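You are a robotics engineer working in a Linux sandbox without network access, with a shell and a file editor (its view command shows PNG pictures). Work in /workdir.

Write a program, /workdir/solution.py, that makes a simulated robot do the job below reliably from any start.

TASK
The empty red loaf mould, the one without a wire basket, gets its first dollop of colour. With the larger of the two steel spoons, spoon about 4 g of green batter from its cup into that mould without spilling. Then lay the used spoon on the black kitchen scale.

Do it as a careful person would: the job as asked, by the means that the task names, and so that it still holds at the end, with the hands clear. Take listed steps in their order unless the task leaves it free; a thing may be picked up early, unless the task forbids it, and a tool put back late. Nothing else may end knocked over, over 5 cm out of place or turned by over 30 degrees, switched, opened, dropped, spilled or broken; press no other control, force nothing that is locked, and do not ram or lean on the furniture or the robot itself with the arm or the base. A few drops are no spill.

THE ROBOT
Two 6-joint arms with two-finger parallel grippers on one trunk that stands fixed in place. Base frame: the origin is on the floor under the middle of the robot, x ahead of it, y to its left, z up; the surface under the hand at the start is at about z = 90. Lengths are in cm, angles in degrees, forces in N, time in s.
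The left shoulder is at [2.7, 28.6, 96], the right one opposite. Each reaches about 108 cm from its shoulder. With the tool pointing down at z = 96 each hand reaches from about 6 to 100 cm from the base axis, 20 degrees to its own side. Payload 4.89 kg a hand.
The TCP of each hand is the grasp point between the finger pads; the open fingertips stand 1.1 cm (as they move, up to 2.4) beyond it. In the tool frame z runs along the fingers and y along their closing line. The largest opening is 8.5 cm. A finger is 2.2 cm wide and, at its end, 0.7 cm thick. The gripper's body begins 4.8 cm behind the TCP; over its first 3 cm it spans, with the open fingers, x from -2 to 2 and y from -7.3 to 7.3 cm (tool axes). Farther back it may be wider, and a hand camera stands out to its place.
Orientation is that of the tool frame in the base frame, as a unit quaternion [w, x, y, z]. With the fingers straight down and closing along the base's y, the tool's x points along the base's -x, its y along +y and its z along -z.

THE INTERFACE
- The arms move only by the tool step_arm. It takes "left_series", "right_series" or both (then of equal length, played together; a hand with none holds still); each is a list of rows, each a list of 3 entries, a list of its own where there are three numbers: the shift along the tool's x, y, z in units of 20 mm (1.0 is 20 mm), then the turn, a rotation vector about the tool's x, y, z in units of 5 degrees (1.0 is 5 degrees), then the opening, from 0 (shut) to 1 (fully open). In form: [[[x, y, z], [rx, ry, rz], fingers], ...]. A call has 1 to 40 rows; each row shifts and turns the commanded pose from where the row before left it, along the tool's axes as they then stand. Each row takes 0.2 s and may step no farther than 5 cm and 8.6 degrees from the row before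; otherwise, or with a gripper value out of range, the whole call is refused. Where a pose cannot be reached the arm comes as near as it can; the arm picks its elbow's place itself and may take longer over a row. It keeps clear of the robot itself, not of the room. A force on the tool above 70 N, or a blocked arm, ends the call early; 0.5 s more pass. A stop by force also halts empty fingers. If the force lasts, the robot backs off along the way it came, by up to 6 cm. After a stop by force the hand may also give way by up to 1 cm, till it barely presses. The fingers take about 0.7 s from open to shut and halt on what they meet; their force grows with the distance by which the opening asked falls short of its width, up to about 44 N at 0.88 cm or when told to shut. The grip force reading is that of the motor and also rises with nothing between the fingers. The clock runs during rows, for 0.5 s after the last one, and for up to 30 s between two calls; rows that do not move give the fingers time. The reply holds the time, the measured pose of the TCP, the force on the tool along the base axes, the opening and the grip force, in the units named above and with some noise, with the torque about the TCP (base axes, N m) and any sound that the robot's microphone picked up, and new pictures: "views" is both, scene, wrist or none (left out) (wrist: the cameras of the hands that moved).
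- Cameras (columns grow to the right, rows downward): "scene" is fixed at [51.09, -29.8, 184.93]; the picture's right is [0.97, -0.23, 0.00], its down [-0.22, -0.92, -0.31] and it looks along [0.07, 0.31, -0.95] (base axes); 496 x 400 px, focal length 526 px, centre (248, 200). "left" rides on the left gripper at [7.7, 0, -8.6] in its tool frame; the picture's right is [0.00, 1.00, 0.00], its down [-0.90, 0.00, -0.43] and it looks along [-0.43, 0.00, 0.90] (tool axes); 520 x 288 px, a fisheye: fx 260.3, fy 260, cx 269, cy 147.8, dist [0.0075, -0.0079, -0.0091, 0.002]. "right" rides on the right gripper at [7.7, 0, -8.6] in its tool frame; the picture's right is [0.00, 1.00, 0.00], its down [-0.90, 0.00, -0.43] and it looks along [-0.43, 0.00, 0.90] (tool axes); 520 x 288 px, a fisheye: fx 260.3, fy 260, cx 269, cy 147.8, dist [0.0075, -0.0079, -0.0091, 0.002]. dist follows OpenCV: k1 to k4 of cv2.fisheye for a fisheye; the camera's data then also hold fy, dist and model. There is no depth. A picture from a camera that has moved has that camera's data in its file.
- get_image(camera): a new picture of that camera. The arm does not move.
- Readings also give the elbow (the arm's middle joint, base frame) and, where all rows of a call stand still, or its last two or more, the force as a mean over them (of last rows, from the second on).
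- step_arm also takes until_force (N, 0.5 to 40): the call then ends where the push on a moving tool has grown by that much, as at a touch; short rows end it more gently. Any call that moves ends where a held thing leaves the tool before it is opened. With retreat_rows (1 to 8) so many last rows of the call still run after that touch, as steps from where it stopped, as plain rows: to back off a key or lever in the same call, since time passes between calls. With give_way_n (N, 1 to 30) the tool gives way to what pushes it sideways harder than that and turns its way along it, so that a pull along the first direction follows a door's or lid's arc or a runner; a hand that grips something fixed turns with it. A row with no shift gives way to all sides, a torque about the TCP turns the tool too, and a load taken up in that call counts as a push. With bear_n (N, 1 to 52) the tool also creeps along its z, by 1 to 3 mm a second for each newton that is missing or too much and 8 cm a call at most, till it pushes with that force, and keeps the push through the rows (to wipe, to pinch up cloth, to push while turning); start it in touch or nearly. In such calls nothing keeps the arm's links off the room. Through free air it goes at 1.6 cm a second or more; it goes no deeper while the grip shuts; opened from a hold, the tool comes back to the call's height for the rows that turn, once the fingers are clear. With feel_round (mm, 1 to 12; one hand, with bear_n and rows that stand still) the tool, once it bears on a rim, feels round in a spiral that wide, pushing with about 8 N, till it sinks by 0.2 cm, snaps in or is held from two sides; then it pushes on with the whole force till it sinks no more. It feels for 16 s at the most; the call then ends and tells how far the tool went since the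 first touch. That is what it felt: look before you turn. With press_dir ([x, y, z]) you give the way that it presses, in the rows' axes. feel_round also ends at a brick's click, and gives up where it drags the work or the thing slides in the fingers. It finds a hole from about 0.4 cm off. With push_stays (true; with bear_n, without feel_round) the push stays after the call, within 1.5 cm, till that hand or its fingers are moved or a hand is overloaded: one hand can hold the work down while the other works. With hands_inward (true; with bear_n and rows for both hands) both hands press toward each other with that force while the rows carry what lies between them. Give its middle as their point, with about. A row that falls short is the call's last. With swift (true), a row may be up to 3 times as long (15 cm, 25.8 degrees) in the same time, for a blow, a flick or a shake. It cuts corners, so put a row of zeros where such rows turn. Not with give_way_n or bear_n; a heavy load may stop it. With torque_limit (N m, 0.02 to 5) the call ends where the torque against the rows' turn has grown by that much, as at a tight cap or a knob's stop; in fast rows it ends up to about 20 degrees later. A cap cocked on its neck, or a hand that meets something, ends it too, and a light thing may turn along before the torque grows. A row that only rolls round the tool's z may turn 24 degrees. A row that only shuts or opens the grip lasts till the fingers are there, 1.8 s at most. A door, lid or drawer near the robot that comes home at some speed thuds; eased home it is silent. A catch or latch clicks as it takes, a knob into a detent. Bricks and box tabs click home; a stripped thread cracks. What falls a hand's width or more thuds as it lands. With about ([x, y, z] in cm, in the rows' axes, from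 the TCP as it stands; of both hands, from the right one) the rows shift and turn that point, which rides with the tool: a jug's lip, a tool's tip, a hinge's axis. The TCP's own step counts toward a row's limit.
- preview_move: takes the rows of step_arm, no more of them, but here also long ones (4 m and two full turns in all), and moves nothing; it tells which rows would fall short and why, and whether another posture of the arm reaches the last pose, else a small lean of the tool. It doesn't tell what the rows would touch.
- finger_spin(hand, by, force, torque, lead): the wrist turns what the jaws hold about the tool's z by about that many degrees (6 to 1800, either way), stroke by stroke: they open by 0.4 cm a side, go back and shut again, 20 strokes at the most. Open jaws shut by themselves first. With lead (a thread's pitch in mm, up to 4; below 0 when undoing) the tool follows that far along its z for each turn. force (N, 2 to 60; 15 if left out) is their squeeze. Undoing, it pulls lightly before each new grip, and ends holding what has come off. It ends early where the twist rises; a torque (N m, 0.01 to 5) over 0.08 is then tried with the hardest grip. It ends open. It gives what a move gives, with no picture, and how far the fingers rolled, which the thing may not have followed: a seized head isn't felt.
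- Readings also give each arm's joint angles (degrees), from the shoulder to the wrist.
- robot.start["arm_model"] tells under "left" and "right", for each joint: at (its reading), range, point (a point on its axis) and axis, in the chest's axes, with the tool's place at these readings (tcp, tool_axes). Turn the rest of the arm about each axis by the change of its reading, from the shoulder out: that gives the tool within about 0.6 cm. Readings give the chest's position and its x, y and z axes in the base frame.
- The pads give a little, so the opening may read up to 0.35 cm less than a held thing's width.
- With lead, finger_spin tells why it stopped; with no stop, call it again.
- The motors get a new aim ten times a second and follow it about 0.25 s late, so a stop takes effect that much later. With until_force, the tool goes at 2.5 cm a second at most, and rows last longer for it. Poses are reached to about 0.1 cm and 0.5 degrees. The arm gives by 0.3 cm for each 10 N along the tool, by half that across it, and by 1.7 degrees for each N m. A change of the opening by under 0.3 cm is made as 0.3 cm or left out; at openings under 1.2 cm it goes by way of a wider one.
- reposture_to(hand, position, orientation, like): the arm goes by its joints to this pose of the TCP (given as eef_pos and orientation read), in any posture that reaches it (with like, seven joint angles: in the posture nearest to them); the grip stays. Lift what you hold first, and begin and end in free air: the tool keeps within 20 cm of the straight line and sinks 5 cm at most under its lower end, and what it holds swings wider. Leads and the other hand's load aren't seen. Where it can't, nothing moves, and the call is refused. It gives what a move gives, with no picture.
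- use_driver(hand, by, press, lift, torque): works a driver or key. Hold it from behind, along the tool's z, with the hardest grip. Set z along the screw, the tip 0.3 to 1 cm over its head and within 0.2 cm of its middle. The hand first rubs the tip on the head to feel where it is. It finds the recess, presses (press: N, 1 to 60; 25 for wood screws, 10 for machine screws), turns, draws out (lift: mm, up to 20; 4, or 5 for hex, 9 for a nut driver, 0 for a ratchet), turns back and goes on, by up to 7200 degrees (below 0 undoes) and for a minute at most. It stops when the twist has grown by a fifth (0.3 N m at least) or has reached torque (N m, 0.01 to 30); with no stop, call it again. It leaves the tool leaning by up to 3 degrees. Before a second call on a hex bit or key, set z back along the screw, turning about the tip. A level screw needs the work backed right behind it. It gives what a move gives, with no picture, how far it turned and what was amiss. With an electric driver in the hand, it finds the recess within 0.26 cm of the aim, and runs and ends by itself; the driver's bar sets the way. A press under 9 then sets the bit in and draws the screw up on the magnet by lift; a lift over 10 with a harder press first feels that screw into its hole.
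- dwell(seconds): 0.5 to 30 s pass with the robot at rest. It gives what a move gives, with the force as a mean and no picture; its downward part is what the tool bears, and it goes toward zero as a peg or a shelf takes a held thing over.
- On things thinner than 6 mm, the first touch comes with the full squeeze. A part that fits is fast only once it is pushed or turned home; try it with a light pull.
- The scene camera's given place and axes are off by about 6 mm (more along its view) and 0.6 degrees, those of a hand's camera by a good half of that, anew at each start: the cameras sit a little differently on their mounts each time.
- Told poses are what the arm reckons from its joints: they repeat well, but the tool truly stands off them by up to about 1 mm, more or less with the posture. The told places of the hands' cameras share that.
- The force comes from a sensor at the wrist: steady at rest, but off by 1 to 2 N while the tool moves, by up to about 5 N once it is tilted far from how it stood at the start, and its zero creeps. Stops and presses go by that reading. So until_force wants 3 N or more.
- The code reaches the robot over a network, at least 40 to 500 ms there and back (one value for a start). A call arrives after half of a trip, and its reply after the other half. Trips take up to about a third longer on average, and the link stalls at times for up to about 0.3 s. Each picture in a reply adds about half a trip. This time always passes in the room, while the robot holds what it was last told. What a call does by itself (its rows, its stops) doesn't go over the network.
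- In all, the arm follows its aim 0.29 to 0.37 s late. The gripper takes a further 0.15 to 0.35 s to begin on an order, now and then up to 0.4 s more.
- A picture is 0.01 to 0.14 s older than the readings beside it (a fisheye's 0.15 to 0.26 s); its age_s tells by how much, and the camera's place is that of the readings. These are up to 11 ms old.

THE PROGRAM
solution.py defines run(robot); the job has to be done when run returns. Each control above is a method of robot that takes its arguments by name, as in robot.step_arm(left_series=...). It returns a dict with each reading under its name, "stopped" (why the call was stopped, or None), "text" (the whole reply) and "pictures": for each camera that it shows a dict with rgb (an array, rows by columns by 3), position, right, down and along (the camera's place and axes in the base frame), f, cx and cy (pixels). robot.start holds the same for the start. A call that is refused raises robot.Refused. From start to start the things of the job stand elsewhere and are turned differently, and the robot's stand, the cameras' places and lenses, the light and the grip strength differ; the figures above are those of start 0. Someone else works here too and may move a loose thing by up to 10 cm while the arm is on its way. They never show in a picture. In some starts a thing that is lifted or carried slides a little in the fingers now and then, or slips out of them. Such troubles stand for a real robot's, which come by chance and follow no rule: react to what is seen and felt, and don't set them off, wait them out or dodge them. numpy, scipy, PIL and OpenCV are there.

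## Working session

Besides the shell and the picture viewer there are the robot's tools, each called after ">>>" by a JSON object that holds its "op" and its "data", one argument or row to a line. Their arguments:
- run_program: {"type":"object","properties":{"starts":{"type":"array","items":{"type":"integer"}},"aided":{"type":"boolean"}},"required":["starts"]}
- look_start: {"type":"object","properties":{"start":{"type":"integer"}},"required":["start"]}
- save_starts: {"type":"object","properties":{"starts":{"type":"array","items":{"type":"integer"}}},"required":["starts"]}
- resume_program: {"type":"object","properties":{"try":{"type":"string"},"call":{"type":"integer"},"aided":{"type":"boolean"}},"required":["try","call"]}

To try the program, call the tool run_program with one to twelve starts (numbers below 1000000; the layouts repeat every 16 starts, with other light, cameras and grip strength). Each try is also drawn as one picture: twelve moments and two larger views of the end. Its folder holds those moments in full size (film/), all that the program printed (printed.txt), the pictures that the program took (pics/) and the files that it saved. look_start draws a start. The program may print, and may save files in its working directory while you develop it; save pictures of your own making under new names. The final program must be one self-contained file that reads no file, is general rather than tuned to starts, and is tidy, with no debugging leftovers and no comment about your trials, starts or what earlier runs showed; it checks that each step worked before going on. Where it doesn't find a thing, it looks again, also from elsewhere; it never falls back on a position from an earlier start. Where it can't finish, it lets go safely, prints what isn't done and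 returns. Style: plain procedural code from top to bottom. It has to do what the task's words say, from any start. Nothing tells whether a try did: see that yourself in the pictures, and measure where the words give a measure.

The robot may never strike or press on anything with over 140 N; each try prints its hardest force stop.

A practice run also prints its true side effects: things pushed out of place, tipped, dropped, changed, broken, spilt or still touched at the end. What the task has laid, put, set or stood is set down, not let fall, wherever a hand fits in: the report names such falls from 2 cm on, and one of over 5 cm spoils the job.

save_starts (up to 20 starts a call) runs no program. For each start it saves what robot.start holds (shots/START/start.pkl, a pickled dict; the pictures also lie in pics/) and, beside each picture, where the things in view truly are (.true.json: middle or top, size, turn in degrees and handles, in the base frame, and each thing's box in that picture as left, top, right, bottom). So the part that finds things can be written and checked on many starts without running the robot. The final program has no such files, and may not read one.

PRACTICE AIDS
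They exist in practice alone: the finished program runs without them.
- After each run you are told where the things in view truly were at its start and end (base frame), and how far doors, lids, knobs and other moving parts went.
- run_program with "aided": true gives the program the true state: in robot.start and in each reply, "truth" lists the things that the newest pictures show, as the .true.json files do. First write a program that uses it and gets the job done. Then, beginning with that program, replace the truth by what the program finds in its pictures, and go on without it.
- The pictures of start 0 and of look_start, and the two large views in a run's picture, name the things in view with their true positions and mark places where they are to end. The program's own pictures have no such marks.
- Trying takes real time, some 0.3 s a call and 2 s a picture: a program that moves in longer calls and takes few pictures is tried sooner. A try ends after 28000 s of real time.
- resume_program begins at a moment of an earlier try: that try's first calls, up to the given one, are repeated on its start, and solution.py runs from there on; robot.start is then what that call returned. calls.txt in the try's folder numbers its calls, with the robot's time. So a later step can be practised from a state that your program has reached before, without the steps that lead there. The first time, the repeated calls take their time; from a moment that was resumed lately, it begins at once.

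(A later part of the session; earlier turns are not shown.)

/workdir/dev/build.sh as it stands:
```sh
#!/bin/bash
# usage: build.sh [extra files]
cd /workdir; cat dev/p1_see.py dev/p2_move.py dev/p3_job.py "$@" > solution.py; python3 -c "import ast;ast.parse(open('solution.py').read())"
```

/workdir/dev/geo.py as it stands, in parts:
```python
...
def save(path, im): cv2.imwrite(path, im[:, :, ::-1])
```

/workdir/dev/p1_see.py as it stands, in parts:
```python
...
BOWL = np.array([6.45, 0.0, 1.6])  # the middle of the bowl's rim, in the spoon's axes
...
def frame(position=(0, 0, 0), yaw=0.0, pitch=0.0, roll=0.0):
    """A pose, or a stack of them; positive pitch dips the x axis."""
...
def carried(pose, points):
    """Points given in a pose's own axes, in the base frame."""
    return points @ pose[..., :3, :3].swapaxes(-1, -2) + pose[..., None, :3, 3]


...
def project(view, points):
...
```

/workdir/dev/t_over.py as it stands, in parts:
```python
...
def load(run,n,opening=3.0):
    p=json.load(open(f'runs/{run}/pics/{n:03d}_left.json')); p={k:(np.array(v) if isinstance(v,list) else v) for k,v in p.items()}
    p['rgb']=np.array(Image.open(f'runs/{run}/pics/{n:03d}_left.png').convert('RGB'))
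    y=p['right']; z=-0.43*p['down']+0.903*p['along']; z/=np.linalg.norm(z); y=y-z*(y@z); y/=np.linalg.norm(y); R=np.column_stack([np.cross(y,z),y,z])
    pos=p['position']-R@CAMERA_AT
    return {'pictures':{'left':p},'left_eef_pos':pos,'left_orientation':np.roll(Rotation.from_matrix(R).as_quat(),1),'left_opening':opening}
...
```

```bash
cd /workdir && cat dev/p2_move.py
```

```text
# ---------------------------------------------------------------- the arm

def grasp(along, lean, flipped=False):
    """The tool's pose in the spoon's axes, with the fingertips round the handle and just off the counter."""
    tips = (along, 0, 0.2 + 1.1 * np.sin(np.radians(abs(lean))))
    return frame(tips, 180 * flipped, -lean, 180) @ frame((0, 0, -2.4))


SLANTED = grasp(NECK, 40)
FROM_ABOVE = [grasp(along, lean, flipped) for lean in (0, 20, -20) for along in (1.4, -2.6) for flipped in (False, True)]
AT_HANDLE_END = [grasp(-7, lean * side, side < 0) for lean in (30, 20, 0, -20) for side in (1, -1)]


def raised(pose, height):
    return frame((0, 0, height)) @ pose


def tool_pose(reading, side="left"):
    pose = frame(reading[side + "_eef_pos"])
    pose[:3, :3] = Rotation.from_quat(np.roll(reading[side + "_orientation"], -1)).as_matrix()
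    return pose


def arm_model(start):
    """The left arm's six moving joints, in the base frame."""
    model, moving = start["arm_model"]["left"], [0, 1, 3, 4, 5, 6]
    chest = frame(start["chest position"])
    chest[:3, :3] = np.transpose(start["chest axes"])
    tool = frame(model["tcp"])
    tool[:3, :3] = np.transpose(model["tool_axes"])
    axes = np.array(model["axis"])[moving] @ chest[:3, :3].T
    return dict(moving=moving, at=np.array(model["at"])[moving], range=np.array(model["range"])[moving], tool=chest @ tool,
                points=carried(chest, np.array(model["point"])[moving]), axes=axes / np.linalg.norm(axes, axis=1)[:, None])


def forward(arm, joints):
    """The tool's pose at these joint angles, and a point and the axis of each joint."""
    turns = Rotation.from_rotvec(arm["axes"] * (joints - arm["at"])[:, None], degrees=True).as_matrix()
    pose, points, axes = np.eye(4), [], []
    for point, axis, turn in zip(arm["points"], arm["axes"], turns):
        points.append(pose[:3, :3] @ point + pose[:3, 3])
        axes.append(pose[:3, :3] @ axis)
        pose[:3, 3] += pose[:3, :3] @ (point - turn @ point)
        pose[:3, :3] = pose[:3, :3] @ turn
    return pose @ arm["tool"], np.array(points), np.array(axes)


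def joints_for(arm, target):
    """Joint angles that reach a pose well inside their ranges and with the elbow bent, or None."""
    joints = arm["at"].copy()
    for _ in range(30):
        tool, points, axes = forward(arm, joints)
        miss = np.r_[target[:3, 3] - tool[:3, 3], 20 * Rotation.from_matrix(target[:3, :3] @ tool[:3, :3].T).as_rotvec()]
        if np.abs(miss).max() < 0.05:
            joints[5] = (joints[5] + 180) % 360 - 180
            inside = (arm["range"][:, 0] + 5 < joints) & (joints < arm["range"][:, 1] - 5)
            return joints if inside.all() and joints[2] > 14 and 12 < joints[4] < 168 else None
        jacobian = np.vstack([np.cross(axes, tool[:3, 3] - points).T, 20 * axes.T])
        change = np.degrees(np.linalg.solve(jacobian.T @ jacobian + 0.2 * np.eye(6), jacobian.T @ miss))
        joints += change * min(1, 25 / np.abs(change[:5]).max())
    return None


def distances_beside(rig, points):
    """For the cup and for the mould, how far each point lies outside its rim as seen from above; negative inside."""
    poses = [standing(rig["places"].get(thing["name"], NOT_YET_SEEN)) for thing in (CUP, MOULD)]
    cup, mould = (carried(np.linalg.inv(pose), points)[..., :2] for pose in poses)
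    beyond = np.abs(mould) - (15.2, 5.0)
    return np.array([np.linalg.norm(cup, axis=-1) - 4.3, np.linalg.norm(np.maximum(beyond, 0), axis=-1) + np.minimum(beyond.max(-1), 0)])


def clearance(rig, target):
    """The least gap of the wrist to the counter, and of hand and wrist to cup and mould; far below zero if out of reach."""
    joints = joints_for(rig["arm"], target)
    if joints is None:
        return -100.0
    inward = np.sign(HAND_BALLS[:, :3]) * [0, 1.2 * (rig["hold"] is not None), 0]
    wrist = np.linspace(*forward(rig["arm"], joints)[1][3:5], 3)
    centres = np.vstack([carried(target, HAND_BALLS[:, :3] - inward), wrist])
    radii, heights = np.r_[HAND_BALLS[:, 3], [7.5] * 3], centres[:, 2] - COUNTER
    gaps = np.hypot(distances_beside(rig, centres), np.maximum(heights - CUP["top"], 0)) - radii
    return min(gaps.min(), (heights - radii)[-3:].min())


def rows_through(pose, targets, fingers, stride):
    rows = []
    for target in targets:
        shift = target[:3, 3] - pose[:3, 3]
        turn = Rotation.from_matrix(pose[:3, :3].T @ target[:3, :3]).as_rotvec(degrees=True)
        count = int(max(np.linalg.norm(shift) / stride, np.linalg.norm(turn) / 7.5)) + 1
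        for i in range(count):
            axes = pose[:3, :3] @ Rotation.from_rotvec(turn * i / count, degrees=True).as_matrix()
            rows.append([(shift @ axes / count / 2).tolist(), (turn / count / 5).tolist(), fingers])
        pose = target
    return rows


def move(rig, targets, stride=4.0, rest=0, look=False, until_force=None):
    """Moves the left tool through poses and rests for some rows. Tells whether it ended at a touch."""
    rows = rows_through(tool_pose(rig["now"]), targets, rig["fingers"], stride)
    rows += [[[0, 0, 0], [0, 0, 0], rig["fingers"]]] * (rest + 2 * look)
    for first in range(0, len(rows), 40):
        options = {"until_force": until_force} if until_force else {}
        if look and first + 40 >= len(rows):
            options["views"] = "wrist"
        opening = rig["now"]["left_opening"]
        rig["now"] = rig["robot"].step_arm(left_series=rows[first:first + 40], **options)
        stopped = rig["now"]["stopped"]
        if rig["hold"] is not None:
            if stopped:
                rig["now"] = rig["robot"].dwell(seconds=0.5)
            if rig["now"]["left_opening"] < 0.15:
                rig["places"][SPOON["name"]] = (tool_pose(rig["now"]) @ rig["hold"])[:3, 3] * [1, 1, 0]
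                rig.update(hold=None, fallen=True)
                raise Setback("the spoon has slipped out of the fingers")
            if rig["now"]["left_opening"] < ON_EDGES <= opening:
                rig["fallen"] = True
                raise Setback("the spoon has turned on its side in the fingers")
        if stopped and until_force:
            return True
        if stopped:
            raise Setback(f"a move was stopped ({stopped})")
    return False


def travel(rig, target, look=False):
    """Goes to a pose, rising over cup and mould, and the long way round where the wrist's stop lies between."""
    arm, here = rig["arm"], tool_pose(rig["now"])
    start, end = np.array(rig["now"]["left_joint angles"])[arm["moving"]], joints_for(arm, target)
    if end is None:
        raise OutOfReach("a pose is out of reach")
    count = int(max(np.abs(end - start).max() / 6, np.linalg.norm(target[:3, 3] - here[:3, 3]) / 3)) + 1
    shares = np.linspace(0, 1, count + 1)[:, None]
    path = frame(here[:3, 3] + shares * (target[:3, 3] - here[:3, 3]))
    if abs(end[5] - start[5]) > 70:
        path[:, :3, :3] = [forward(arm, joints)[0][:3, :3] for joints in start + shares * (end - start)]
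        path[0], path[-1] = here, target
    else:
        turn = Rotation.from_matrix(target[:3, :3] @ here[:3, :3].T).as_rotvec()
        path[:, :3, :3] = Rotation.from_rotvec(shares * turn).as_matrix() @ here[:3, :3]
    low = np.array([[0, 0, 2.4]])
    if rig["hold"] is not None:
        low = np.vstack([low, carried(rig["hold"], patch(18.9, 2, 0))])
    points = carried(path, low)
    berth = 25 if target[2, 3] > COUNTER + CUP["top"] else 15
    needed = COUNTER + np.clip(berth - distances_beside(rig, points).min(0), 2.5, 13.5)
    lifts = np.maximum(needed - points[..., 2], 0).max(-1)
    lifts = np.max(lifts - 1.5 * np.abs(shares - shares.T) * count, axis=1)
    path = [raised(pose, lift) for pose, lift in zip(path, lifts)]
    move(rig, path[int(lifts[0] < 0.3):] + [target] * int(lifts[-1] > 0), look=look)
    if np.linalg.norm(tool_pose(rig["now"])[:3, 3] - target[:3, 3]) > 1.5:
        raise OutOfReach("the hand fell short of its aim")


def set_fingers(rig, opening):
    rig["fingers"] = opening
    move(rig, [], rest=4)
    return rig["now"]["left_opening"]


# ---------------------------------------------------------------- finding the things

def measure_camera_shift(start):
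    """How far the hand camera sits off its given place, in the tool's axes, from where it shows the open finger pads."""
    view, tool = make_view(start["pictures"]["left"]), tool_pose(start)
    shift, score = climb(lambda shifts: edge_score(view, OPEN_PADS, tool @ frame(-shifts)), (0, 0, 0), [0.35] * 3, count=600)
    return shift if score > 0.5 else np.zeros(3)


def hand_view(rig, hide_spoon=True):
    """The hand camera's newest picture, with the fingers and a held spoon masked."""
    if "left" not in (rig["now"].get("pictures") or {}):
        move(rig, [], look=True)
    picture, tool = dict(rig["now"]["pictures"]["left"]), tool_pose(rig["now"])
    picture["position"] = picture["position"] + tool[:3, :3] @ rig["camera_shift"]
    picture["axes"] = np.column_stack([picture["right"], picture["down"], picture["along"]])
    inward = np.array([0, (3.0 - rig["now"]["left_opening"]) / 2, 0])
    shapes = [carried(tool, (part - inward) * [1, side, 1]) for part in FINGER_HULLS for side in (-1, 1)]
    if hide_spoon and rig["hold"] is not None:
        shapes += [carried(tool @ rig["hold"], np.vstack([SPOON_BOWL[0], [NECK, 0, 1.6]]))]
    hidden = np.zeros(picture["rgb"].shape[:2], np.uint8)
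    for shape in shapes:
        cv2.fillConvexPoly(hidden, cv2.convexHull(np.column_stack(project(picture, shape)).astype(np.int32)), 1)
    return make_view(picture, cv2.dilate(hidden, np.ones((9, 9))) > 0)


def scene_view(rig):
    return make_view(rig["robot"].get_image(camera="scene")["pictures"]["scene"])


def working_yaw(rig, spot):
    """A heading for the hand over a spot: away from the shoulder, and well short of the wrist's stop."""
    x, y = spot[:2] - rig["arm"]["points"][0, :2]
    return np.degrees(np.arctan2(y, x)) - 25


def viewpoint(rig, thing, spot):
    """The tool pose, with a held spoon level, from which the camera sees a spot clear of fingers and spoon."""
    tool = frame(yaw=working_yaw(rig, spot)) @ (SLANTED if rig["hold"] is None else np.linalg.inv(rig["hold"]))
    sight = (-0.23, 0, 0.97) if rig["hold"] is None else (-0.22, 0.33 if spot[0] < WORK_AREA[0][0] else -0.33, 0.92)
    tool[:3, 3] = [*spot[:2], COUNTER + thing["top"]] - tool[:3, :3] @ (CAMERA_AT + 36 * np.array(sight))
    return tool


def spots_to_search(rig, thing):
    """Where the thing was last seen, then where the scene camera shows its like, then all along the counter.
    Each spot comes with whether a good match points to it."""
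    if thing["name"] in rig["places"]:
        yield rig["places"][thing["name"]], True
    for sweep in SWEEPS:
        for place, score in find(scene_view(rig), thing, *WORK_AREA):
            if score > 0.5 * thing["least"] and np.linalg.norm(place[:2] - rig["arm"]["points"][0, :2]) < 106:
                yield place, score > thing["least"]
        for spot in sweep:
            yield np.array(spot, float), False


def locate(rig, thing, usable=lambda place: True):
    """Finds a thing in the middle of the hand camera's picture and notes its place. A faint match counts only
    where another view has shown the thing well."""
    for spot, expected in spots_to_search(rig, thing):
        for _ in range(3):
            try:
                travel(rig, viewpoint(rig, thing, spot), look=True)
            except OutOfReach:
                break
            place, score = next((match for match in find(hand_view(rig), thing, spot, (16, 16)) if usable(match[0])), (spot, 0))
            faint, off = score < thing["least"], np.linalg.norm(place[:2] - spot[:2])
            if score < 0.6 * thing["least"]:
                break
            if off < 4:
                if faint and not (expected and off < 2):
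                    break
                rig["places"][thing["name"]] = place
                return place
            spot, expected = place, not faint
    raise Unfinished(f"the {thing['name']} was not found")


def still_there(rig, thing, least):
    """Checks from close by that a thing is where it was seen, and notes its place more exactly."""
    view, seen = hand_view(rig), rig["places"][thing["name"]]
    edges, spread = np.concatenate(thing["edges"], axis=1), np.array([0.3, 0.3, 1.2 * (len(thing["yaws"]) > 1)])

    def score(places):
        return edge_score(view, edges, standing(places)) - 0.02 * np.linalg.norm((places - seen) * [1, 1, 0.3], axis=1) ** 2

    place, match = climb(score, seen, spread)
    if match > least:
        rig["places"][thing["name"]] = place
    return match > least


def measure_hold(rig):
    """Notes how the spoon now sits in the fingers: it may have slid, dipped or rolled about its sloping neck."""
    view, tool = hand_view(rig, hide_spoon=False), tool_pose(rig["now"])
    neck, likely = frame((NECK - 1, 0, 1.5), pitch=-10), np.array([0.4, 0.08, 0.25, 0.3, 5.0, 12.0])

    def holds(slips):
        return np.linalg.inv(SLANTED) @ neck @ frame(slips[..., :3], *slips[..., 3:].T) @ np.linalg.inv(neck)

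    def score(slips):
        return outline_score(view, [SPOON_BOWL], tool @ holds(slips)) - 0.015 * np.log1p((slips / likely) ** 2).sum(-1)

    guesses = [rig["slip"]] + [[0, 0, 0, 0, dip, roll] for dip, roll in ((0, -15), (0, 15), (10, 0))]
    slip, match = max((climb(score, guess, likely * 0.7, count=600) for guess in guesses), key=lambda fit: fit[1])
    if match > 0.3 and (np.abs(slip - rig["slip"]) > SMALLEST_SLIPS).any():
        rig["slip"], rig["hold"] = slip, holds(slip)
    return match > 0.3


def measure_load(rig):
    """The grams of batter on the level spoon, from the size of the blob: light green, set off by its own dark reflection."""
    view, bowl = hand_view(rig, hide_spoon=False), tool_pose(rig["now"]) @ rig["hold"] @ frame(BOWL + [1, 0, 0])
    per_cm = np.ptp(project(view, carried(bowl, np.array([[0, -0.5, 0], [0, 0.5, 0]])))[0])
    light, green = cv2.GaussianBlur(np.log(view["rgb"] @ [1, 0.25, 1] + 20), (0, 0), 0.7), view["kinds"]["green"]
    angles = np.linspace(0, 2 * np.pi, 72, endpoint=False)
    bulges = np.array([np.cos(2 * angles), np.sin(3 * angles), np.cos(4 * angles)])

    def score(ovals):
        u, v, radius = np.maximum(ovals[:, :3], 0.35).T[..., None]
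        radii = radius * per_cm * (1 + np.clip(ovals[:, 3:], (-0.16, -0.06, -0.06), 0.06) @ bulges)

        def ring(image, beyond):
            return sample(image, u + (radii + beyond) * np.cos(angles), v + (radii + beyond) * np.sin(angles))

        edge = np.tanh((ring(light, -1.2) - ring(light, 1.2)) / 0.2) * ring(green, -3) * ring(green, 1.5)
        return (edge * radius ** 0.3).mean(-1)

    middles = np.column_stack(project(view, carried(bowl, patch(2.7, 1.2, 0, (28, 13)))))
    sizes = [np.array([[*middle, radius, 0, 0, 0] for middle in middles]) for radius in np.arange(0.4, 1.8, 0.05)]
    fits = [climb(score, ovals[score(ovals).argmax()], [0.7, 1.5, 0.03, 0.05, 0.02, 0.02], count=150) for ovals in sizes]
    oval, match = max(fits, key=lambda fit: fit[1])
    return float(2.68 * max(oval[2], 0.35) ** 2.5) if match > 0.45 else 0.0
```

```bash
cd /workdir && cat dev/p3_job.py
```

```text
# ---------------------------------------------------------------- taking the spoon

def room_to_grip(rig, place, way):
    """The clearance of a grasp of the spoon, allowing for some error in its yaw; negative if the arm cannot do it."""
    targets = [standing(place + [0, 0, turn]) @ way for turn in (-3, 3)]
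    return min(clearance(rig, pose) for pose in [*targets, raised(targets[0], LIFT)])


def can_grip_slanted(rig, place):
    """Only with the wrist on the robot's side of the spoon, clear of tall things, and on the working side of its stop."""
    off_working = (place[2] - working_yaw(rig, place) + 180) % 360 - 180
    return np.cos(np.radians(place[2])) > 0.55 and off_working < 30 and room_to_grip(rig, place, SLANTED) > 1.5


def locate_spoon(rig):
    """Looks for a spoon that the hand has room to take: lying free, or else with its bowl against another thing."""
    def usable(place):
        return any(room_to_grip(rig, place, way) > -0.5 for way in [*FROM_ABOVE, SLANTED])

    try:
        return locate(rig, SPOON, usable)
    except Unfinished:
        return locate(rig, CROWDED_SPOON, usable)


def free_places(rig, place):
    """Places on the bare counter where the spoon could lie with its handle toward the robot, nearest first."""
    views = [hand_view(rig), scene_view(rig)]
    cup, scale = (rig["places"][thing["name"]] for thing in (CUP, SCALE))
    taken = np.vstack([carried(standing(place), SPOON_HANDLE[0]), carried(standing(cup), CUP["edges"][0][0]),
                       carried(standing(scale), SCALE["edges"][1][0])])
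    grid = np.meshgrid(place[0] + np.arange(-20, 21, 2), place[1] + np.arange(-24, 25, 2), [-45, -30])
    places = np.column_stack([values.ravel() for values in grid])
    points = carried(standing(places), patch(24, 7, 0))
    local = carried(np.linalg.inv(standing(place)), points)
    bare = np.max([sample(view["kinds"]["counter"], *project(view, points)) for view in views], axis=0)
    bare[(np.abs(local[..., :2]) < (11, 3.5)).all(-1)] = 1
    inland = points[..., 0].min(-1) - taken[:, 0].min()
    cost = np.linalg.norm(places[:, :2] - place[:2], axis=1) + 150 * (1 - bare.mean(-1)) + 2 * np.maximum(2 - inland, 0)
    return [places[i] for i in np.argsort(cost) if inland[i] > -2 and bare[i].mean() > 0.7]


def ways_to_grip(rig, place):
    """The grasps that fit, best first. One from above comes with a place to lay the spoon, where the slanted one fits."""
    if can_grip_slanted(rig, place):
        yield SLANTED, place
    rooms = [min(room_to_grip(rig, place, way), 2.5) for way in FROM_ABOVE]
    goals = free_places(rig, place)[:40]
    for index in np.argsort(np.negative(rooms), kind="stable"):
        for goal in goals if rooms[index] > -0.5 else []:
            if room_to_grip(rig, goal, FROM_ABOVE[index]) > 1.5 and all(
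                    can_grip_slanted(rig, goal + [0, 0, turn]) for turn in (-5, 5)):
                yield FROM_ABOVE[index], goal
                break


def pick_up(rig, way, spoon=SPOON):
    """Grips the spoon's handle and lifts it."""
    target = standing(rig["places"][SPOON["name"]]) @ way
    travel(rig, raised(target, LIFT))
    move(rig, [raised(target, 3.5)], look=True)
    if not still_there(rig, spoon, 0.35):
        raise Setback("the spoon is no longer where it was seen")
    target = standing(rig["places"][SPOON["name"]]) @ way
    rig["grasps_tried"] += 1
    move(rig, [raised(target, 2.0), raised(target, -0.6)], stride=0.3, until_force=4)
    height = tool_pose(rig["now"])[2, 3] - target[2, 3] + 0.25
    if height > 0.6:
        raise Setback("the fingers met something above the counter")
    move(rig, [raised(target, max(height, -0.1))])
    if not ON_EDGES < set_fingers(rig, 0.0) < 1.5:
        raise Setback("the fingers did not close on the handle")
    rig.update(hold=np.linalg.inv(way), slip=np.zeros(6), grasps_tried=0, loaded=False)
    move(rig, [raised(target, 1.0), raised(target, 3.0)], stride=2.0)


def set_down(rig, target):
    """Lowers the hand toward a pose till the spoon rests, lets go and lifts the hand away."""
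    travel(rig, raised(target, 3.0))
    for force in (3, 6):
        touched = move(rig, [raised(target, -1.8)], stride=0.25, until_force=force)
        height = tool_pose(rig["now"])[2, 3] - target[2, 3]
        if height < 0.8:
            break
    if not touched or height > 2:
        raise Setback("the spoon did not come to rest where it should")
    rig["hold"] = None
    set_fingers(rig, AJAR)
    move(rig, [raised(tool_pose(rig["now"]), height) for height in (1.5, LIFT)], stride=2.5)


def feel_raised_end(rig, target):
    """Feels just above a grasp for the end of the handle, which stands off the counter only if the spoon is overturned."""
    travel(rig, raised(target, LIFT))
    rig["fingers"] = 0.55
    move(rig, [raised(target, 3.0)])
    move(rig, [raised(target, 0.7)], stride=0.3, until_force=4)
    felt = set_fingers(rig, 0.0) > ON_EDGES
    set_fingers(rig, AJAR)
    move(rig, [raised(target, LIFT)])
    return felt


def swivel(way):
    """Tool poses, in the axes of a place, that stand an overturned spoon on its tip and lower its handle backward.
    The counter keeps the bowl up, so the handle swivels between the fingers."""
    shares = np.linspace(0, 1, 25)
    slopes = np.radians(78 - 70 * shares)
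    ends = np.column_stack([9 - 16 * np.cos(slopes), 0 * shares, 1 + 16 * np.sin(slopes)])
    return frame(ends, pitch=78 + 60 * shares ** 2) @ frame((7, 0, -0.2)) @ OVERTURN @ way


def right_fallen_spoon(rig):
    """Sees to it that the spoon lies hollow side up. If it cannot be swivelled as it lies, it is laid round first."""
    for _ in range(5):
        seen = locate_spoon(rig)
        place = refine(hand_view(rig), OVERTURNED_SPOON, seen)[0]
        goals = free_places(rig, place)[:40]
        way = next((way for way in AT_HANDLE_END if room_to_grip(rig, place, way) > 0), None)
        if way is None or not feel_raised_end(rig, standing(place) @ way):
            return
        for poses, goal in product((swivel(way), raised(way, 2.0)[None]), goals):
            path = standing(goal) @ poses
            if all(clearance(rig, pose) > 1 for pose in path[::6]):
                break
        else:
            raise Unfinished("there is no room to turn the spoon over")
        rig["places"][SPOON["name"]] = place
        pick_up(rig, way, OVERTURNED_SPOON)
        travel(rig, path[0])
        move(rig, path[1:])
        rig["hold"], rig["places"][SPOON["name"]] = np.linalg.inv(path[-1]) @ raised(standing(goal), 2.0), goal
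        put_back(rig)
    raise Unfinished("the spoon does not stay hollow side up")


def take_spoon(rig):
    """Ends with the spoon in the slanted grasp. One that points the wrong way is laid round first, and one that
    leans far to a side is laid flat, since it would turn over in the fingers."""
    if rig["fallen"]:
        right_fallen_spoon(rig)
    for attempt in range(5):
        ways = list(islice(ways_to_grip(rig, locate_spoon(rig)), rig["grasps_tried"] + 1))
        if not ways:
            raise Unfinished("there is no room to take the spoon by its handle")
        way, goal = ways[rig["grasps_tried"] % len(ways)]
        pick_up(rig, way)
        if way is SLANTED and measure_hold(rig) and abs(rig["slip"][5]) < 10 + 3 * attempt:
            return
        set_down(rig, standing(goal) @ frame(roll=-np.clip(rig["slip"][5], -15, 15)) @ way)
        rig["places"][SPOON["name"]] = goal
    raise Unfinished("the spoon does not sit well in the fingers")


# ---------------------------------------------------------------- spooning
# A stroke is a list of keys for the middle of the spoon's bowl: (rows to get there, ahead, height, pitch, roll).

OVER_CUP = (3, -0.8, 15.3, 0, 0)
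TILTED = (7, -0.5, 13.7, 50, 0)
IN_CUP = (6, 0.35, 9.3, 56, 0)
FIRST_DIP_HEIGHT = 6.45
OUT_OF_CUP = [(1, 0.7, 7.7, 52, 0), (1, 0.05, 8.8, 45, 0), (4, -0.7, 11.4, 17, 0)]
OVER_MOULD = (6, 0, 15.3, 0, 0)
POUR = [(6, 0, 8.7, 25, 0), (12, -0.8, 7.4, 45, 80), (15, -0.8, 7.4, 45, 80), (12, 0, 8.7, 25, 0)]


def tool_for(rig, station, ahead, height, pitch, roll):
    """The tool pose that puts the spoon's bowl `ahead` of a station and at a height over it."""
    return station @ frame((ahead, 0, height), 0, pitch, roll) @ frame(-BOWL) @ np.linalg.inv(rig["hold"])


def plan_stroke(rig, options):
    """The tool poses of the first of some (station, stroke) options that leaves the arm room, else of the roomiest."""
    best = 0.0, None, None
    for station, keys in options:
        room = min(clearance(rig, tool_for(rig, station, *key[1:])) for key in keys)
        best = max(best, (room, station, np.array(keys)), key=lambda option: option[0])
        if room > 0.5:
            break
    _, station, keys = best
    if station is None:
        raise Unfinished("the arm has no room to work with the spoon")
    steps = [np.linspace(last[1:], key[1:], int(key[0]) + 1)[1:] for last, key in zip(keys, keys[1:])]
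    return [tool_for(rig, station, *values) for values in np.vstack([keys[0, 1:], *steps])]


def hover_over(rig, thing, options):
    """Brings the level bowl over a thing and makes sure of the thing's place and of the grip. Gives the stroke from there."""
    for least in (0.55, 0.5, 0.4, 0.35, 0.35):
        travel(rig, plan_stroke(rig, options(rig))[0], look=True)
        measure_hold(rig)
        if still_there(rig, thing, least):
            return plan_stroke(rig, options(rig))
        locate(rig, thing)
    raise Unfinished(f"the {thing['name']} does not stay where it is seen")


def ways_to_dip(rig):
    """Into the cup so steeply that the bowl runs empty and the fingers stay off the rim, then down to a height in the
    batter and quickly out and level."""
    cup, dip = rig["places"][CUP["name"]], [(3, 0.9, rig["dip_height"], 56, 0)] * 2
    for turn in (-45, -60, -30, -15, 0):
        yield standing([*cup[:2], working_yaw(rig, cup) + turn]), [OVER_CUP, TILTED, IN_CUP, *dip, *OUT_OF_CUP, OVER_CUP]


def ways_to_pour(rig):
    mould = standing(rig["places"][MOULD["name"]])
    for spot in carried(mould, np.array([[along, 0, 0] for along in (0, 4, -4, 8, -8)])):
        for rise in (0, 1.5, 3.0):
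            for turn in (0, 10, -10, 18):
                yield standing([*spot[:2], working_yaw(rig, spot) + turn], COUNTER + rise), [OVER_MOULD, *POUR, OVER_MOULD]


def ways_to_lay(rig):
    """Across the middle of the pan, beyond the display; with the bowl a little down where the wrist needs to be higher."""
    scale = standing(rig["places"][SCALE["name"]])
    pan = max(carried(scale, np.array([[1.8, 0, 0], [-1.8, 0, 0]])), key=lambda point: point[0])
    for pitch, back in sorted(product(range(0, 25, 4), (1.5, 3, 4.5, 6)), key=lambda way: way[0] + 3 * way[1]):
        for yaw in (-50, -60, -40, -70):
            yield standing([*pan[:2], yaw]), [(0, BOWL[0] - back, 15.3, 0, 0), (1, BOWL[0] - back, SCALE["top"] + BOWL[2], pitch, 0)]


def scoop(rig):
    """Dips till the spoon holds the right amount: each centimetre deeper brings up some three grams more.
    The arm settles above the rim and again inside it, since the cup is narrow and light.
    A spoon that rolls in the fingers hides its load from the camera and will soon turn on its side."""
    while rig["dips"] < 12:
        tilt, enter, dip = np.split(hover_over(rig, CUP, ways_to_dip), np.cumsum([1 + TILTED[0], IN_CUP[0]]))
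        move(rig, tilt, rest=1)
        move(rig, enter, rest=2)
        rig.update(loaded=True, dips=rig["dips"] + 1)
        move(rig, dip, look=True)
        measure_hold(rig)
        grams, roll = measure_load(rig), abs(rig["slip"][5])
        if abs(grams - WANTED_GRAMS) < 0.38 + 0.07 * rig["dips"] and roll < 25:
            print(f"The spoon holds about {grams:.1f} g of batter.")
            return
        if roll > 15:
            raise Setback("the spoon has rolled in the fingers")
        rig["dip_height"] = np.clip(rig["dip_height"] + np.clip((grams - WANTED_GRAMS) / 4, -0.4, 0.4), 5.6, 7.5)
    raise Unfinished("the spoon does not bring up the right amount of batter")


def empty_into_cup(rig):
    """Holds the spoon tilted over the cup till its batter has run back."""
    for _ in range(3):
        tilt = hover_over(rig, CUP, ways_to_dip)[:1 + TILTED[0]]
        move(rig, tilt, rest=25)
        move(rig, tilt[::-1], look=True)
        if measure_load(rig) < 0.5:
            break
    rig["loaded"] = False


def dollop_in_mould(rig):
    """Looks for green on the mould's floor, if need be from either side of the spoon."""
    here, mould = tool_pose(rig["now"]), standing(rig["places"][MOULD["name"]])
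    for aside in (0, 7, -7):
        if aside:
            move(rig, [raised(here @ frame((0, aside, 0)), 3.0)], look=True)
        if area_share(hand_view(rig), "green", patch(28, 8, 0.6, (57, 17)), mould) > 0.005:
            return True
    return False


def pour(rig):
    """Tips the batter into the mould, and checks that it has left the spoon and lies in there."""
    for _ in range(3):
        path = hover_over(rig, MOULD, ways_to_pour)
        rig["tipped"] = True
        move(rig, path, look=True)
        measure_hold(rig)
        if measure_load(rig) < 0.5:
            break
    else:
        raise Unfinished("the batter does not come off the spoon")
    if not dollop_in_mould(rig):
        raise Unfinished("no batter is to be seen in the mould")
    rig["served"] = True


def spoon_on_scale(rig):
    scale = rig["places"][SCALE["name"]]
    travel(rig, viewpoint(rig, SCALE, scale), look=True)
    return find(hand_view(rig), SPOON_ON_PAN, scale, (6, 4), COUNTER + SCALE["top"])[0][1] > SPOON_ON_PAN["least"]


def lay_on_scale(rig):
    set_down(rig, hover_over(rig, SCALE, ways_to_lay)[-1])
    if not spoon_on_scale(rig):
        raise Setback("the spoon is not to be seen on the scale")


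def put_back(rig):
    set_down(rig, standing(rig["places"][SPOON["name"]]) @ np.linalg.inv(rig["hold"]))


# ---------------------------------------------------------------- the job

def set_up(robot):
    """Takes the right hand out of the way and sets the left fingers ajar."""
    rig = dict(robot=robot, arm=arm_model(robot.start), camera_shift=measure_camera_shift(robot.start), places={},
               fingers=AJAR, hold=None, slip=np.zeros(6), grasps_tried=0, fallen=False,
               dips=0, dip_height=FIRST_DIP_HEIGHT, loaded=False, tipped=False, served=False)
    right = tool_pose(robot.start, "right")
    rows = rows_through(right, [frame(RIGHT_HAND_REST - right[:3, 3]) @ right], 1.0, 4.0)
    rig["now"] = robot.step_arm(right_series=rows, left_series=[[[0, 0, 0], [0, 0, 0], AJAR]] * len(rows))
    return rig


def back_off(rig):
    """Lifts the hand straight up above the things, and opens it if it is empty."""
    if rig["hold"] is None:
        set_fingers(rig, AJAR)
    here = tool_pose(rig["now"])
    move(rig, [raised(here, max(COUNTER + 17 - here[2, 3], 0))], stride=2.0)


def work(rig):
    """Does those steps of the job that are still open. After a setback before the pouring, the spoon is gripped afresh."""
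    for thing in (SCALE, MOULD, CUP):
        if thing["name"] not in rig["places"]:
            locate(rig, thing)
    if rig["hold"] is not None and not rig["tipped"]:
        if rig["loaded"]:
            empty_into_cup(rig)
        put_back(rig)
    if rig["hold"] is None:
        if rig["served"] and spoon_on_scale(rig):
            return
        take_spoon(rig)
    if not rig["tipped"]:
        scoop(rig)
    if not rig["served"]:
        pour(rig)
    lay_on_scale(rig)


def let_go(rig):
    """Frees the hand: a spoon that it still holds goes on the scale, or else back where it lay."""
    for put_away in (lay_on_scale, put_back):
        try:
            back_off(rig)
            if rig["hold"] is not None:
                put_away(rig)
                return put_away is lay_on_scale
        except (Setback, Unfinished, rig["robot"].Refused) as trouble:
            print("While letting go:", trouble)
    return False


def run(robot):
    rig = set_up(robot)
    for attempt in range(30):
        try:
            if attempt:
                back_off(rig)
            work(rig)
            print("The batter is in the mould and the spoon lies on the scale.")
            return
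        except (Setback, robot.Refused) as setback:
            print("Setback:", setback)
        except Unfinished as reason:
            print("Giving up:", reason)
            break
    laid = let_go(rig)
    if not rig["served"]:
        print("Not done: spooning the batter into the mould.")
    if not laid:
        print("Not done: laying the spoon on the scale.")
```

```bash
cd /workdir && dev/build.sh && diff solution.py old/v6/solution.py && echo same; cat dev/v_fit.py; cat dev/mk_loads.py; cat dev/t_replay.py; ls runs | tail -40
```

```text
same
import sys; sys.argv=sys.argv
exec(open('/workdir/dev/t_replay.py').read().split("if __name__")[0])
from PIL import ImageDraw
_c=climb; H=[]
def climb(*a,**k):
    r=_c(*a,**k); H.append(r); return r
d=sys.argv[1]; rig=dict(camera_shift=measure_camera_shift(reading(pic(d,'000'),8.5)),hold=np.linalg.inv(SLANTED),slip=np.zeros(6)); T=[]
for n in sys.argv[2:]:
    if n=='new': rig.update(hold=np.linalg.inv(SLANTED),slip=np.zeros(6)); continue
    p=pic(d,n); rig['now']=reading(p,0.6); measure_hold(rig); H.clear(); g=measure_load(rig); o,m=max(H,key=lambda f:f[1])
    view=hand_view(rig,False); P=tool_pose(rig['now'])@rig['hold']; bowl=P@frame(BOWL+[1,0,0]); per=np.ptp(project(view,carried(bowl,np.array([[0,-.5,0],[0,.5,0]])))[0])
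    im=Image.fromarray(np.clip(p['rgb']*1.4,0,255).astype(np.uint8)).crop((215,55,315,175)).resize((300,360),Image.BICUBIC); dr=ImageDraw.Draw(im)
    for u,v in zip(*project(view,carried(P,SPOON_BOWL[0]))): dr.point(((u-214.5)*3,(v-54.5)*3),fill=(255,0,255))
    for a in np.linspace(0,6.28,24): 
        r=o[2]*per*(1+np.clip(o[3:],(-.16,-.06,-.06),.06)@[np.cos(2*a),np.sin(3*a),np.cos(4*a)]); x,y=(o[0]+r*np.cos(a)-214.5)*3,(o[1]+r*np.sin(a)-54.5)*3; dr.ellipse((x-1,y-1,x+1,y+1),fill=(255,255,0))
    dr.text((2,2),f'{n} g {g:.1f} m {m:.2f} r {o[2]:.2f} roll {rig["slip"][5]:.0f}',fill=(255,255,0)); T.append(im)
W=Image.new('RGB',(1500,360*((len(T)+4)//5)))
for k,im in enumerate(T): W.paste(im,(300*(k%5),360*(k//5)))
W.save('/workdir/v/a.png')
"""all pictures of the held spoon at hover height -> /workdir/dev/loads.pkl (crops of the balanced picture, bowl geometry, v6 estimate)"""
import sys, glob, pickle, os
os.environ['SRC']='/workdir/old/v6/solution.py'
exec(open('/workdir/dev/t_replay.py').read().split("if __name__")[0])
from multiprocessing import Pool
_c=climb; H=[]
def climb(*a,**k):
    r=_c(*a,**k); H.append(r); return r
def entry(name,rig):
    H.clear(); g=measure_load(rig); o,m=max(H,key=lambda f:f[1]); v=hand_view(rig,False); box=np.s_[20:190,200:340]
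    view={k:v[k] for k in ('position','axes','f','fy','dist')}; view.update(cx=v['cx']-200,cy=v['cy']-20,rgb=v['rgb'][box].copy(),kinds={'green':v['kinds']['green'][box].copy()})
    o=o.copy(); o[:2]-=[200,20]
    return dict(name=name,view=view,spoon=tool_pose(rig['now'])@rig['hold'],slip=rig['slip'].copy(),g=g,m=m,o=o)
def one(d):
    out=[]; tag=d.split('/')[-1].replace('_start','/'); pk=sorted(glob.glob(d+'/d*_load.pkl'))
    if pk:
        for f in pk:
            rig=pickle.load(open(f,'rb'))
            if rig.get('hold') is not None and 'left' in (rig['now'].get('pictures') or {}) and 'slip' in rig and 'camera_shift' in rig:
                try: out.append(entry(tag+':'+f.split('/')[-1][1:-9],rig))
                except Exception as e: pass
        return out
    if int(tag[:3])<41: return []
    rig=dict(camera_shift=measure_camera_shift(reading(pic(d,'000'),8.5)),hold=np.linalg.inv(SLANTED),slip=np.zeros(6))
    for f in sorted(glob.glob(d+'/pics/*_left.png'))[1:]:
        n=f[-12:-9]; r=reading(pic(d,n),0.6); z=r['left_eef_pos'][2]; lean=np.degrees(np.arccos(-tool_pose(r)[2,2]))
        if z<100 or z>111.5: rig.update(hold=np.linalg.inv(SLANTED),slip=np.zeros(6)); continue
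        rig['now']=r
        if lean>25 and measure_hold(rig): out.append(entry(tag+':'+n,rig))
    return out
ds=[d for d in sorted(glob.glob('/workdir/runs/*_start*')) if int(d.split('/')[-1][:3])>=24]
R=sum(Pool(2).map(one,ds,1),[]); pickle.dump(R,open('/workdir/dev/loads.pkl','wb')); print(len(R))
"""replay measure_hold / measure_load on the pictures of an unaided try: t_replay.py DIR n n n"""
import sys, json, os
from PIL import Image
src=open(os.environ.get('SRC','/workdir/solution.py')).read(); exec(src)
np.set_printoptions(precision=2, suppress=True, linewidth=200)
def pic(d,n):
    j=json.load(open(f'{d}/pics/{n}_left.json')); j={k:(np.array(v) if isinstance(v,list) else v) for k,v in j.items()}
    j['rgb']=np.array(Image.open(f'{d}/pics/{n}_left.png').convert('RGB')); return j
def reading(p,opening):
    C=np.column_stack([p['right'],p['down'],p['along']]); a=np.arctan2(.43,.9)
    T=np.column_stack([[0,1,0],[-np.cos(a),0,-np.sin(a)],[-np.sin(a),0,np.cos(a)]])
    R=Rotation.from_matrix(C@T.T); pos=p['position']-R.as_matrix()@CAMERA_AT
    return {'left_eef_pos':pos,'left_orientation':np.roll(R.as_quat(),1),'left_opening':opening,'pictures':{'left':p}}
if __name__=='__main__':
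    d=sys.argv[1]; rig=dict(camera_shift=measure_camera_shift(reading(pic(d,'000'),8.5)),hold=np.linalg.inv(SLANTED),slip=np.zeros(6))
    print(rig['camera_shift'])
    for n in sys.argv[2:]:
        if n=='new': rig.update(hold=np.linalg.inv(SLANTED),slip=np.zeros(6)); continue
        rig['now']=reading(pic(d,n),0.6); ok=measure_hold(rig); print(n,ok,rig['slip'],'load %.2f'%measure_load(rig),rig['now']['left_eef_pos'])
045_start1142
045_start1143
045_start1144
045_start1145
045_start1146
045_start1147
045_start1148
045_start1149
045_start1150
045_start1151
046_start1150
046_start131
046_start137
047_start2000
047_start2001
047_start2002
047_start2003
047_start2004
047_start2005
047_start2006
047_start2007
047_start2008
047_start2009
047_start2010
047_start2011
048_start2012
048_start2013
048_start2014
048_start2015
048_start2016
048_start2017
048_start2018
048_start2019
048_start2028
048_start2029
048_start2030
048_start2031
049_start2029
050_start2029
051_start2029
```

```bash
cd /workdir && cat runs/048_start2030/printed.txt; cat > dev/l_show.py <<'E'
import sys,pickle,numpy as np,cv2
from PIL import Image,ImageDraw
exec(open('/workdir/dev/p1_see.py').read())
L=pickle.load(open('/workdir/dev/loads.pkl','rb'))
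def tile(e,fits=(),text='',Z=4,gain=1.3):
    v=e['view']; P=e['spoon']; bowl=P@frame(BOWL+[1,0,0]); cu,cv_=[float(x[0]) for x in project(v,carried(P,BOWL[None]))]
    per=np.ptp(project(v,carried(bowl,np.array([[0,-.5,0],[0,.5,0]])))[0])
    x0,y0=int(cu-34),int(cv_-52)
    im=Image.fromarray(np.clip(v['rgb']*gain,0,255).astype(np.uint8)).crop((x0,y0,x0+68,y0+88)).resize((68*Z,88*Z),Image.BICUBIC); dr=ImageDraw.Draw(im)
    for pts,col in fits:
        for u,w in pts:
            x,y=(u-x0+.5)*Z,(w-y0+.5)*Z; dr.ellipse((x-.8,y-.8,x+.8,y+.8),fill=col)
    dr.text((2,2),e['name']+' r%.0f'%e['slip'][5],fill=(255,255,0)); dr.text((2,12),text,fill=(255,255,0))
    return im
def oval6(e,o=None):
    v=e['view']; bowl=e['spoon']@frame(BOWL+[1,0,0]); per=np.ptp(project(v,carried(bowl,np.array([[0,-.5,0],[0,.5,0]])))[0]); o=e['o'] if o is None else o
    a=np.linspace(0,6.28,24); r=o[2]*per*(1+np.clip(o[3:],(-.16,-.06,-.06),.06)@np.array([np.cos(2*a),np.sin(3*a),np.cos(4*a)]))
    return np.column_stack([o[0]+r*np.cos(a),o[1]+r*np.sin(a)])
def sheet(T,n=6,out='/workdir/v/a.png'):
    w,h=T[0].size; W=Image.new('RGB',(w*n,h*((len(T)+n-1)//n)))
    for k,im in enumerate(T): W.paste(im,(w*(k%n),h*(k//n)))
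    W.save(out)
if __name__=='__main__':
    E=[e for e in L if any(e['name'].startswith(a) for a in sys.argv[1:])]
    sheet([tile(e,[(oval6(e),(255,255,0))],'g %.1f m %.2f'%(e['g'],e['m'])) for e in E][:24])
    print(len(E))
E
python3 dev/l_show.py 048/2030
```

```text
Setback: the spoon has slipped out of the fingers
Setback: the spoon has slipped out of the fingers
Setback: the spoon has slipped out of the fingers
Setback: the spoon has rolled in the fingers
Setback: the spoon has slipped out of the fingers
Setback: the spoon has rolled in the fingers
Setback: the spoon has slipped out of the fingers
Setback: the spoon has slipped out of the fingers
Setback: the spoon has slipped out of the fingers
Setback: the spoon has slipped out of the fingers
Setback: the spoon has rolled in the fingers
Giving up: the spoon does not bring up the right amount of batter
Not done: spooning the batter into the mould.
35
```

View /workdir/v/a.png

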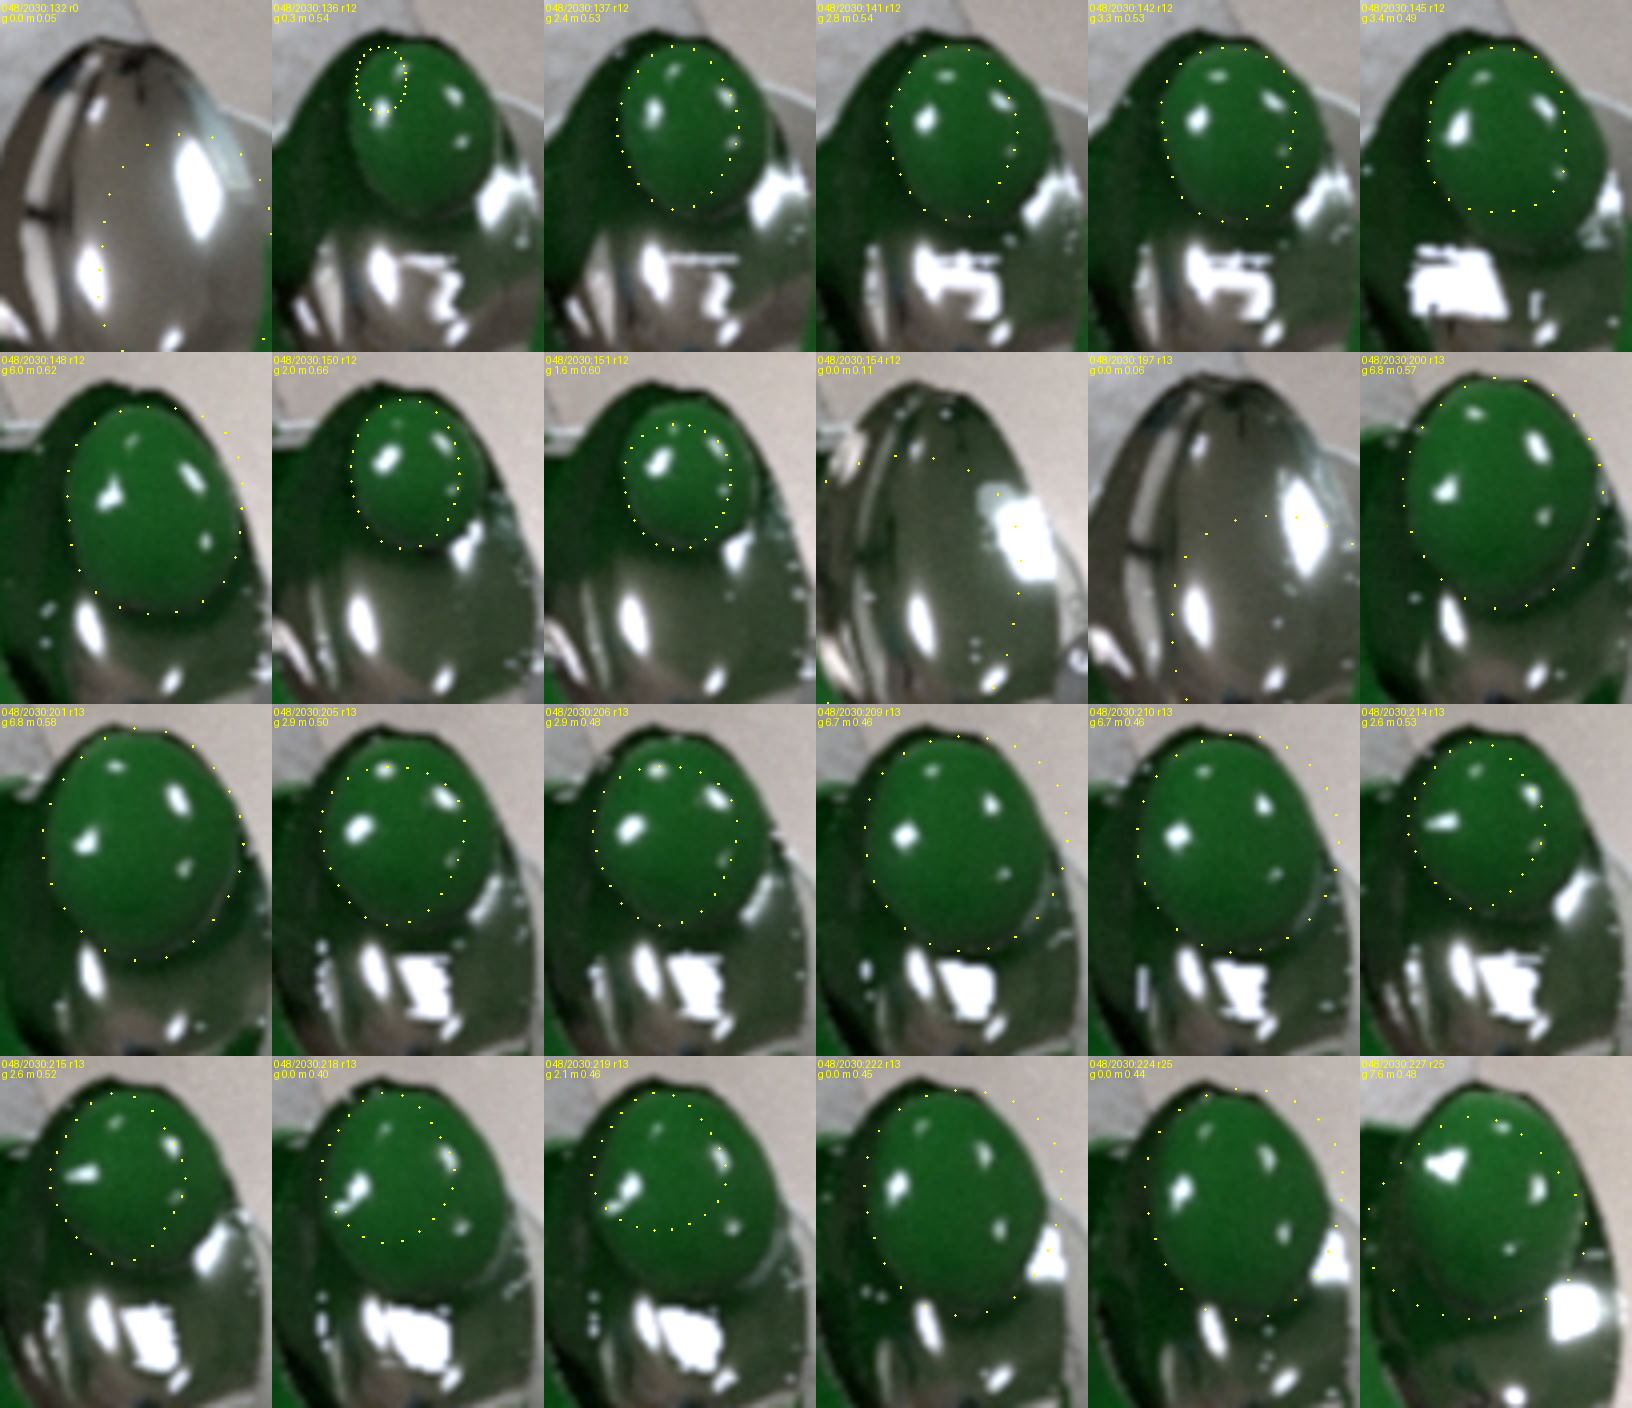

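```bash
cd /workdir && cat > dev/l_cues.py <<'E'
import sys
exec(open('/workdir/dev/l_show.py').read().split("if __name__")[0])
rng=np.random.default_rng(int(sys.argv[1]))
E=[e for e in L if e['g']>1.5]
tags=sorted({e['name'].split(':')[0] for e in E}); print(len(tags))
pick=[[e for e in E if e['name'].startswith(t+':')][0] for t in rng.choice(tags,5,replace=False)]+[e for e in L if e['name'] in('048/2030:141','048/2030:218','048/2030:227')]
T=[[],[],[],[]]
for e in pick:
    rgb=e['view']['rgb']; r,g,b=np.moveaxis(rgb,-1,0)
    c=g-(r+b)/2; k=cv2.getStructuringElement(cv2.MORPH_ELLIPSE,(9,9))
    cc=cv2.morphologyEx(cv2.GaussianBlur(c,(0,0),.7),cv2.MORPH_CLOSE,k)
    li=cv2.GaussianBlur(np.log(rgb@np.float32([1,.25,1])+20),(0,0),.7); lo=cv2.morphologyEx(li,cv2.MORPH_OPEN,k)
    for row,img in zip(T,[rgb,np.dstack([c*2]*3),np.dstack([cc*2]*3),np.dstack([(lo-3)*100]*3)]):
        row.append(tile(dict(e,view=dict(e['view'],rgb=img)),Z=3))
sheet(sum(T,[]),8)
E
python3 dev/l_cues.py 0
```

```text
89
```

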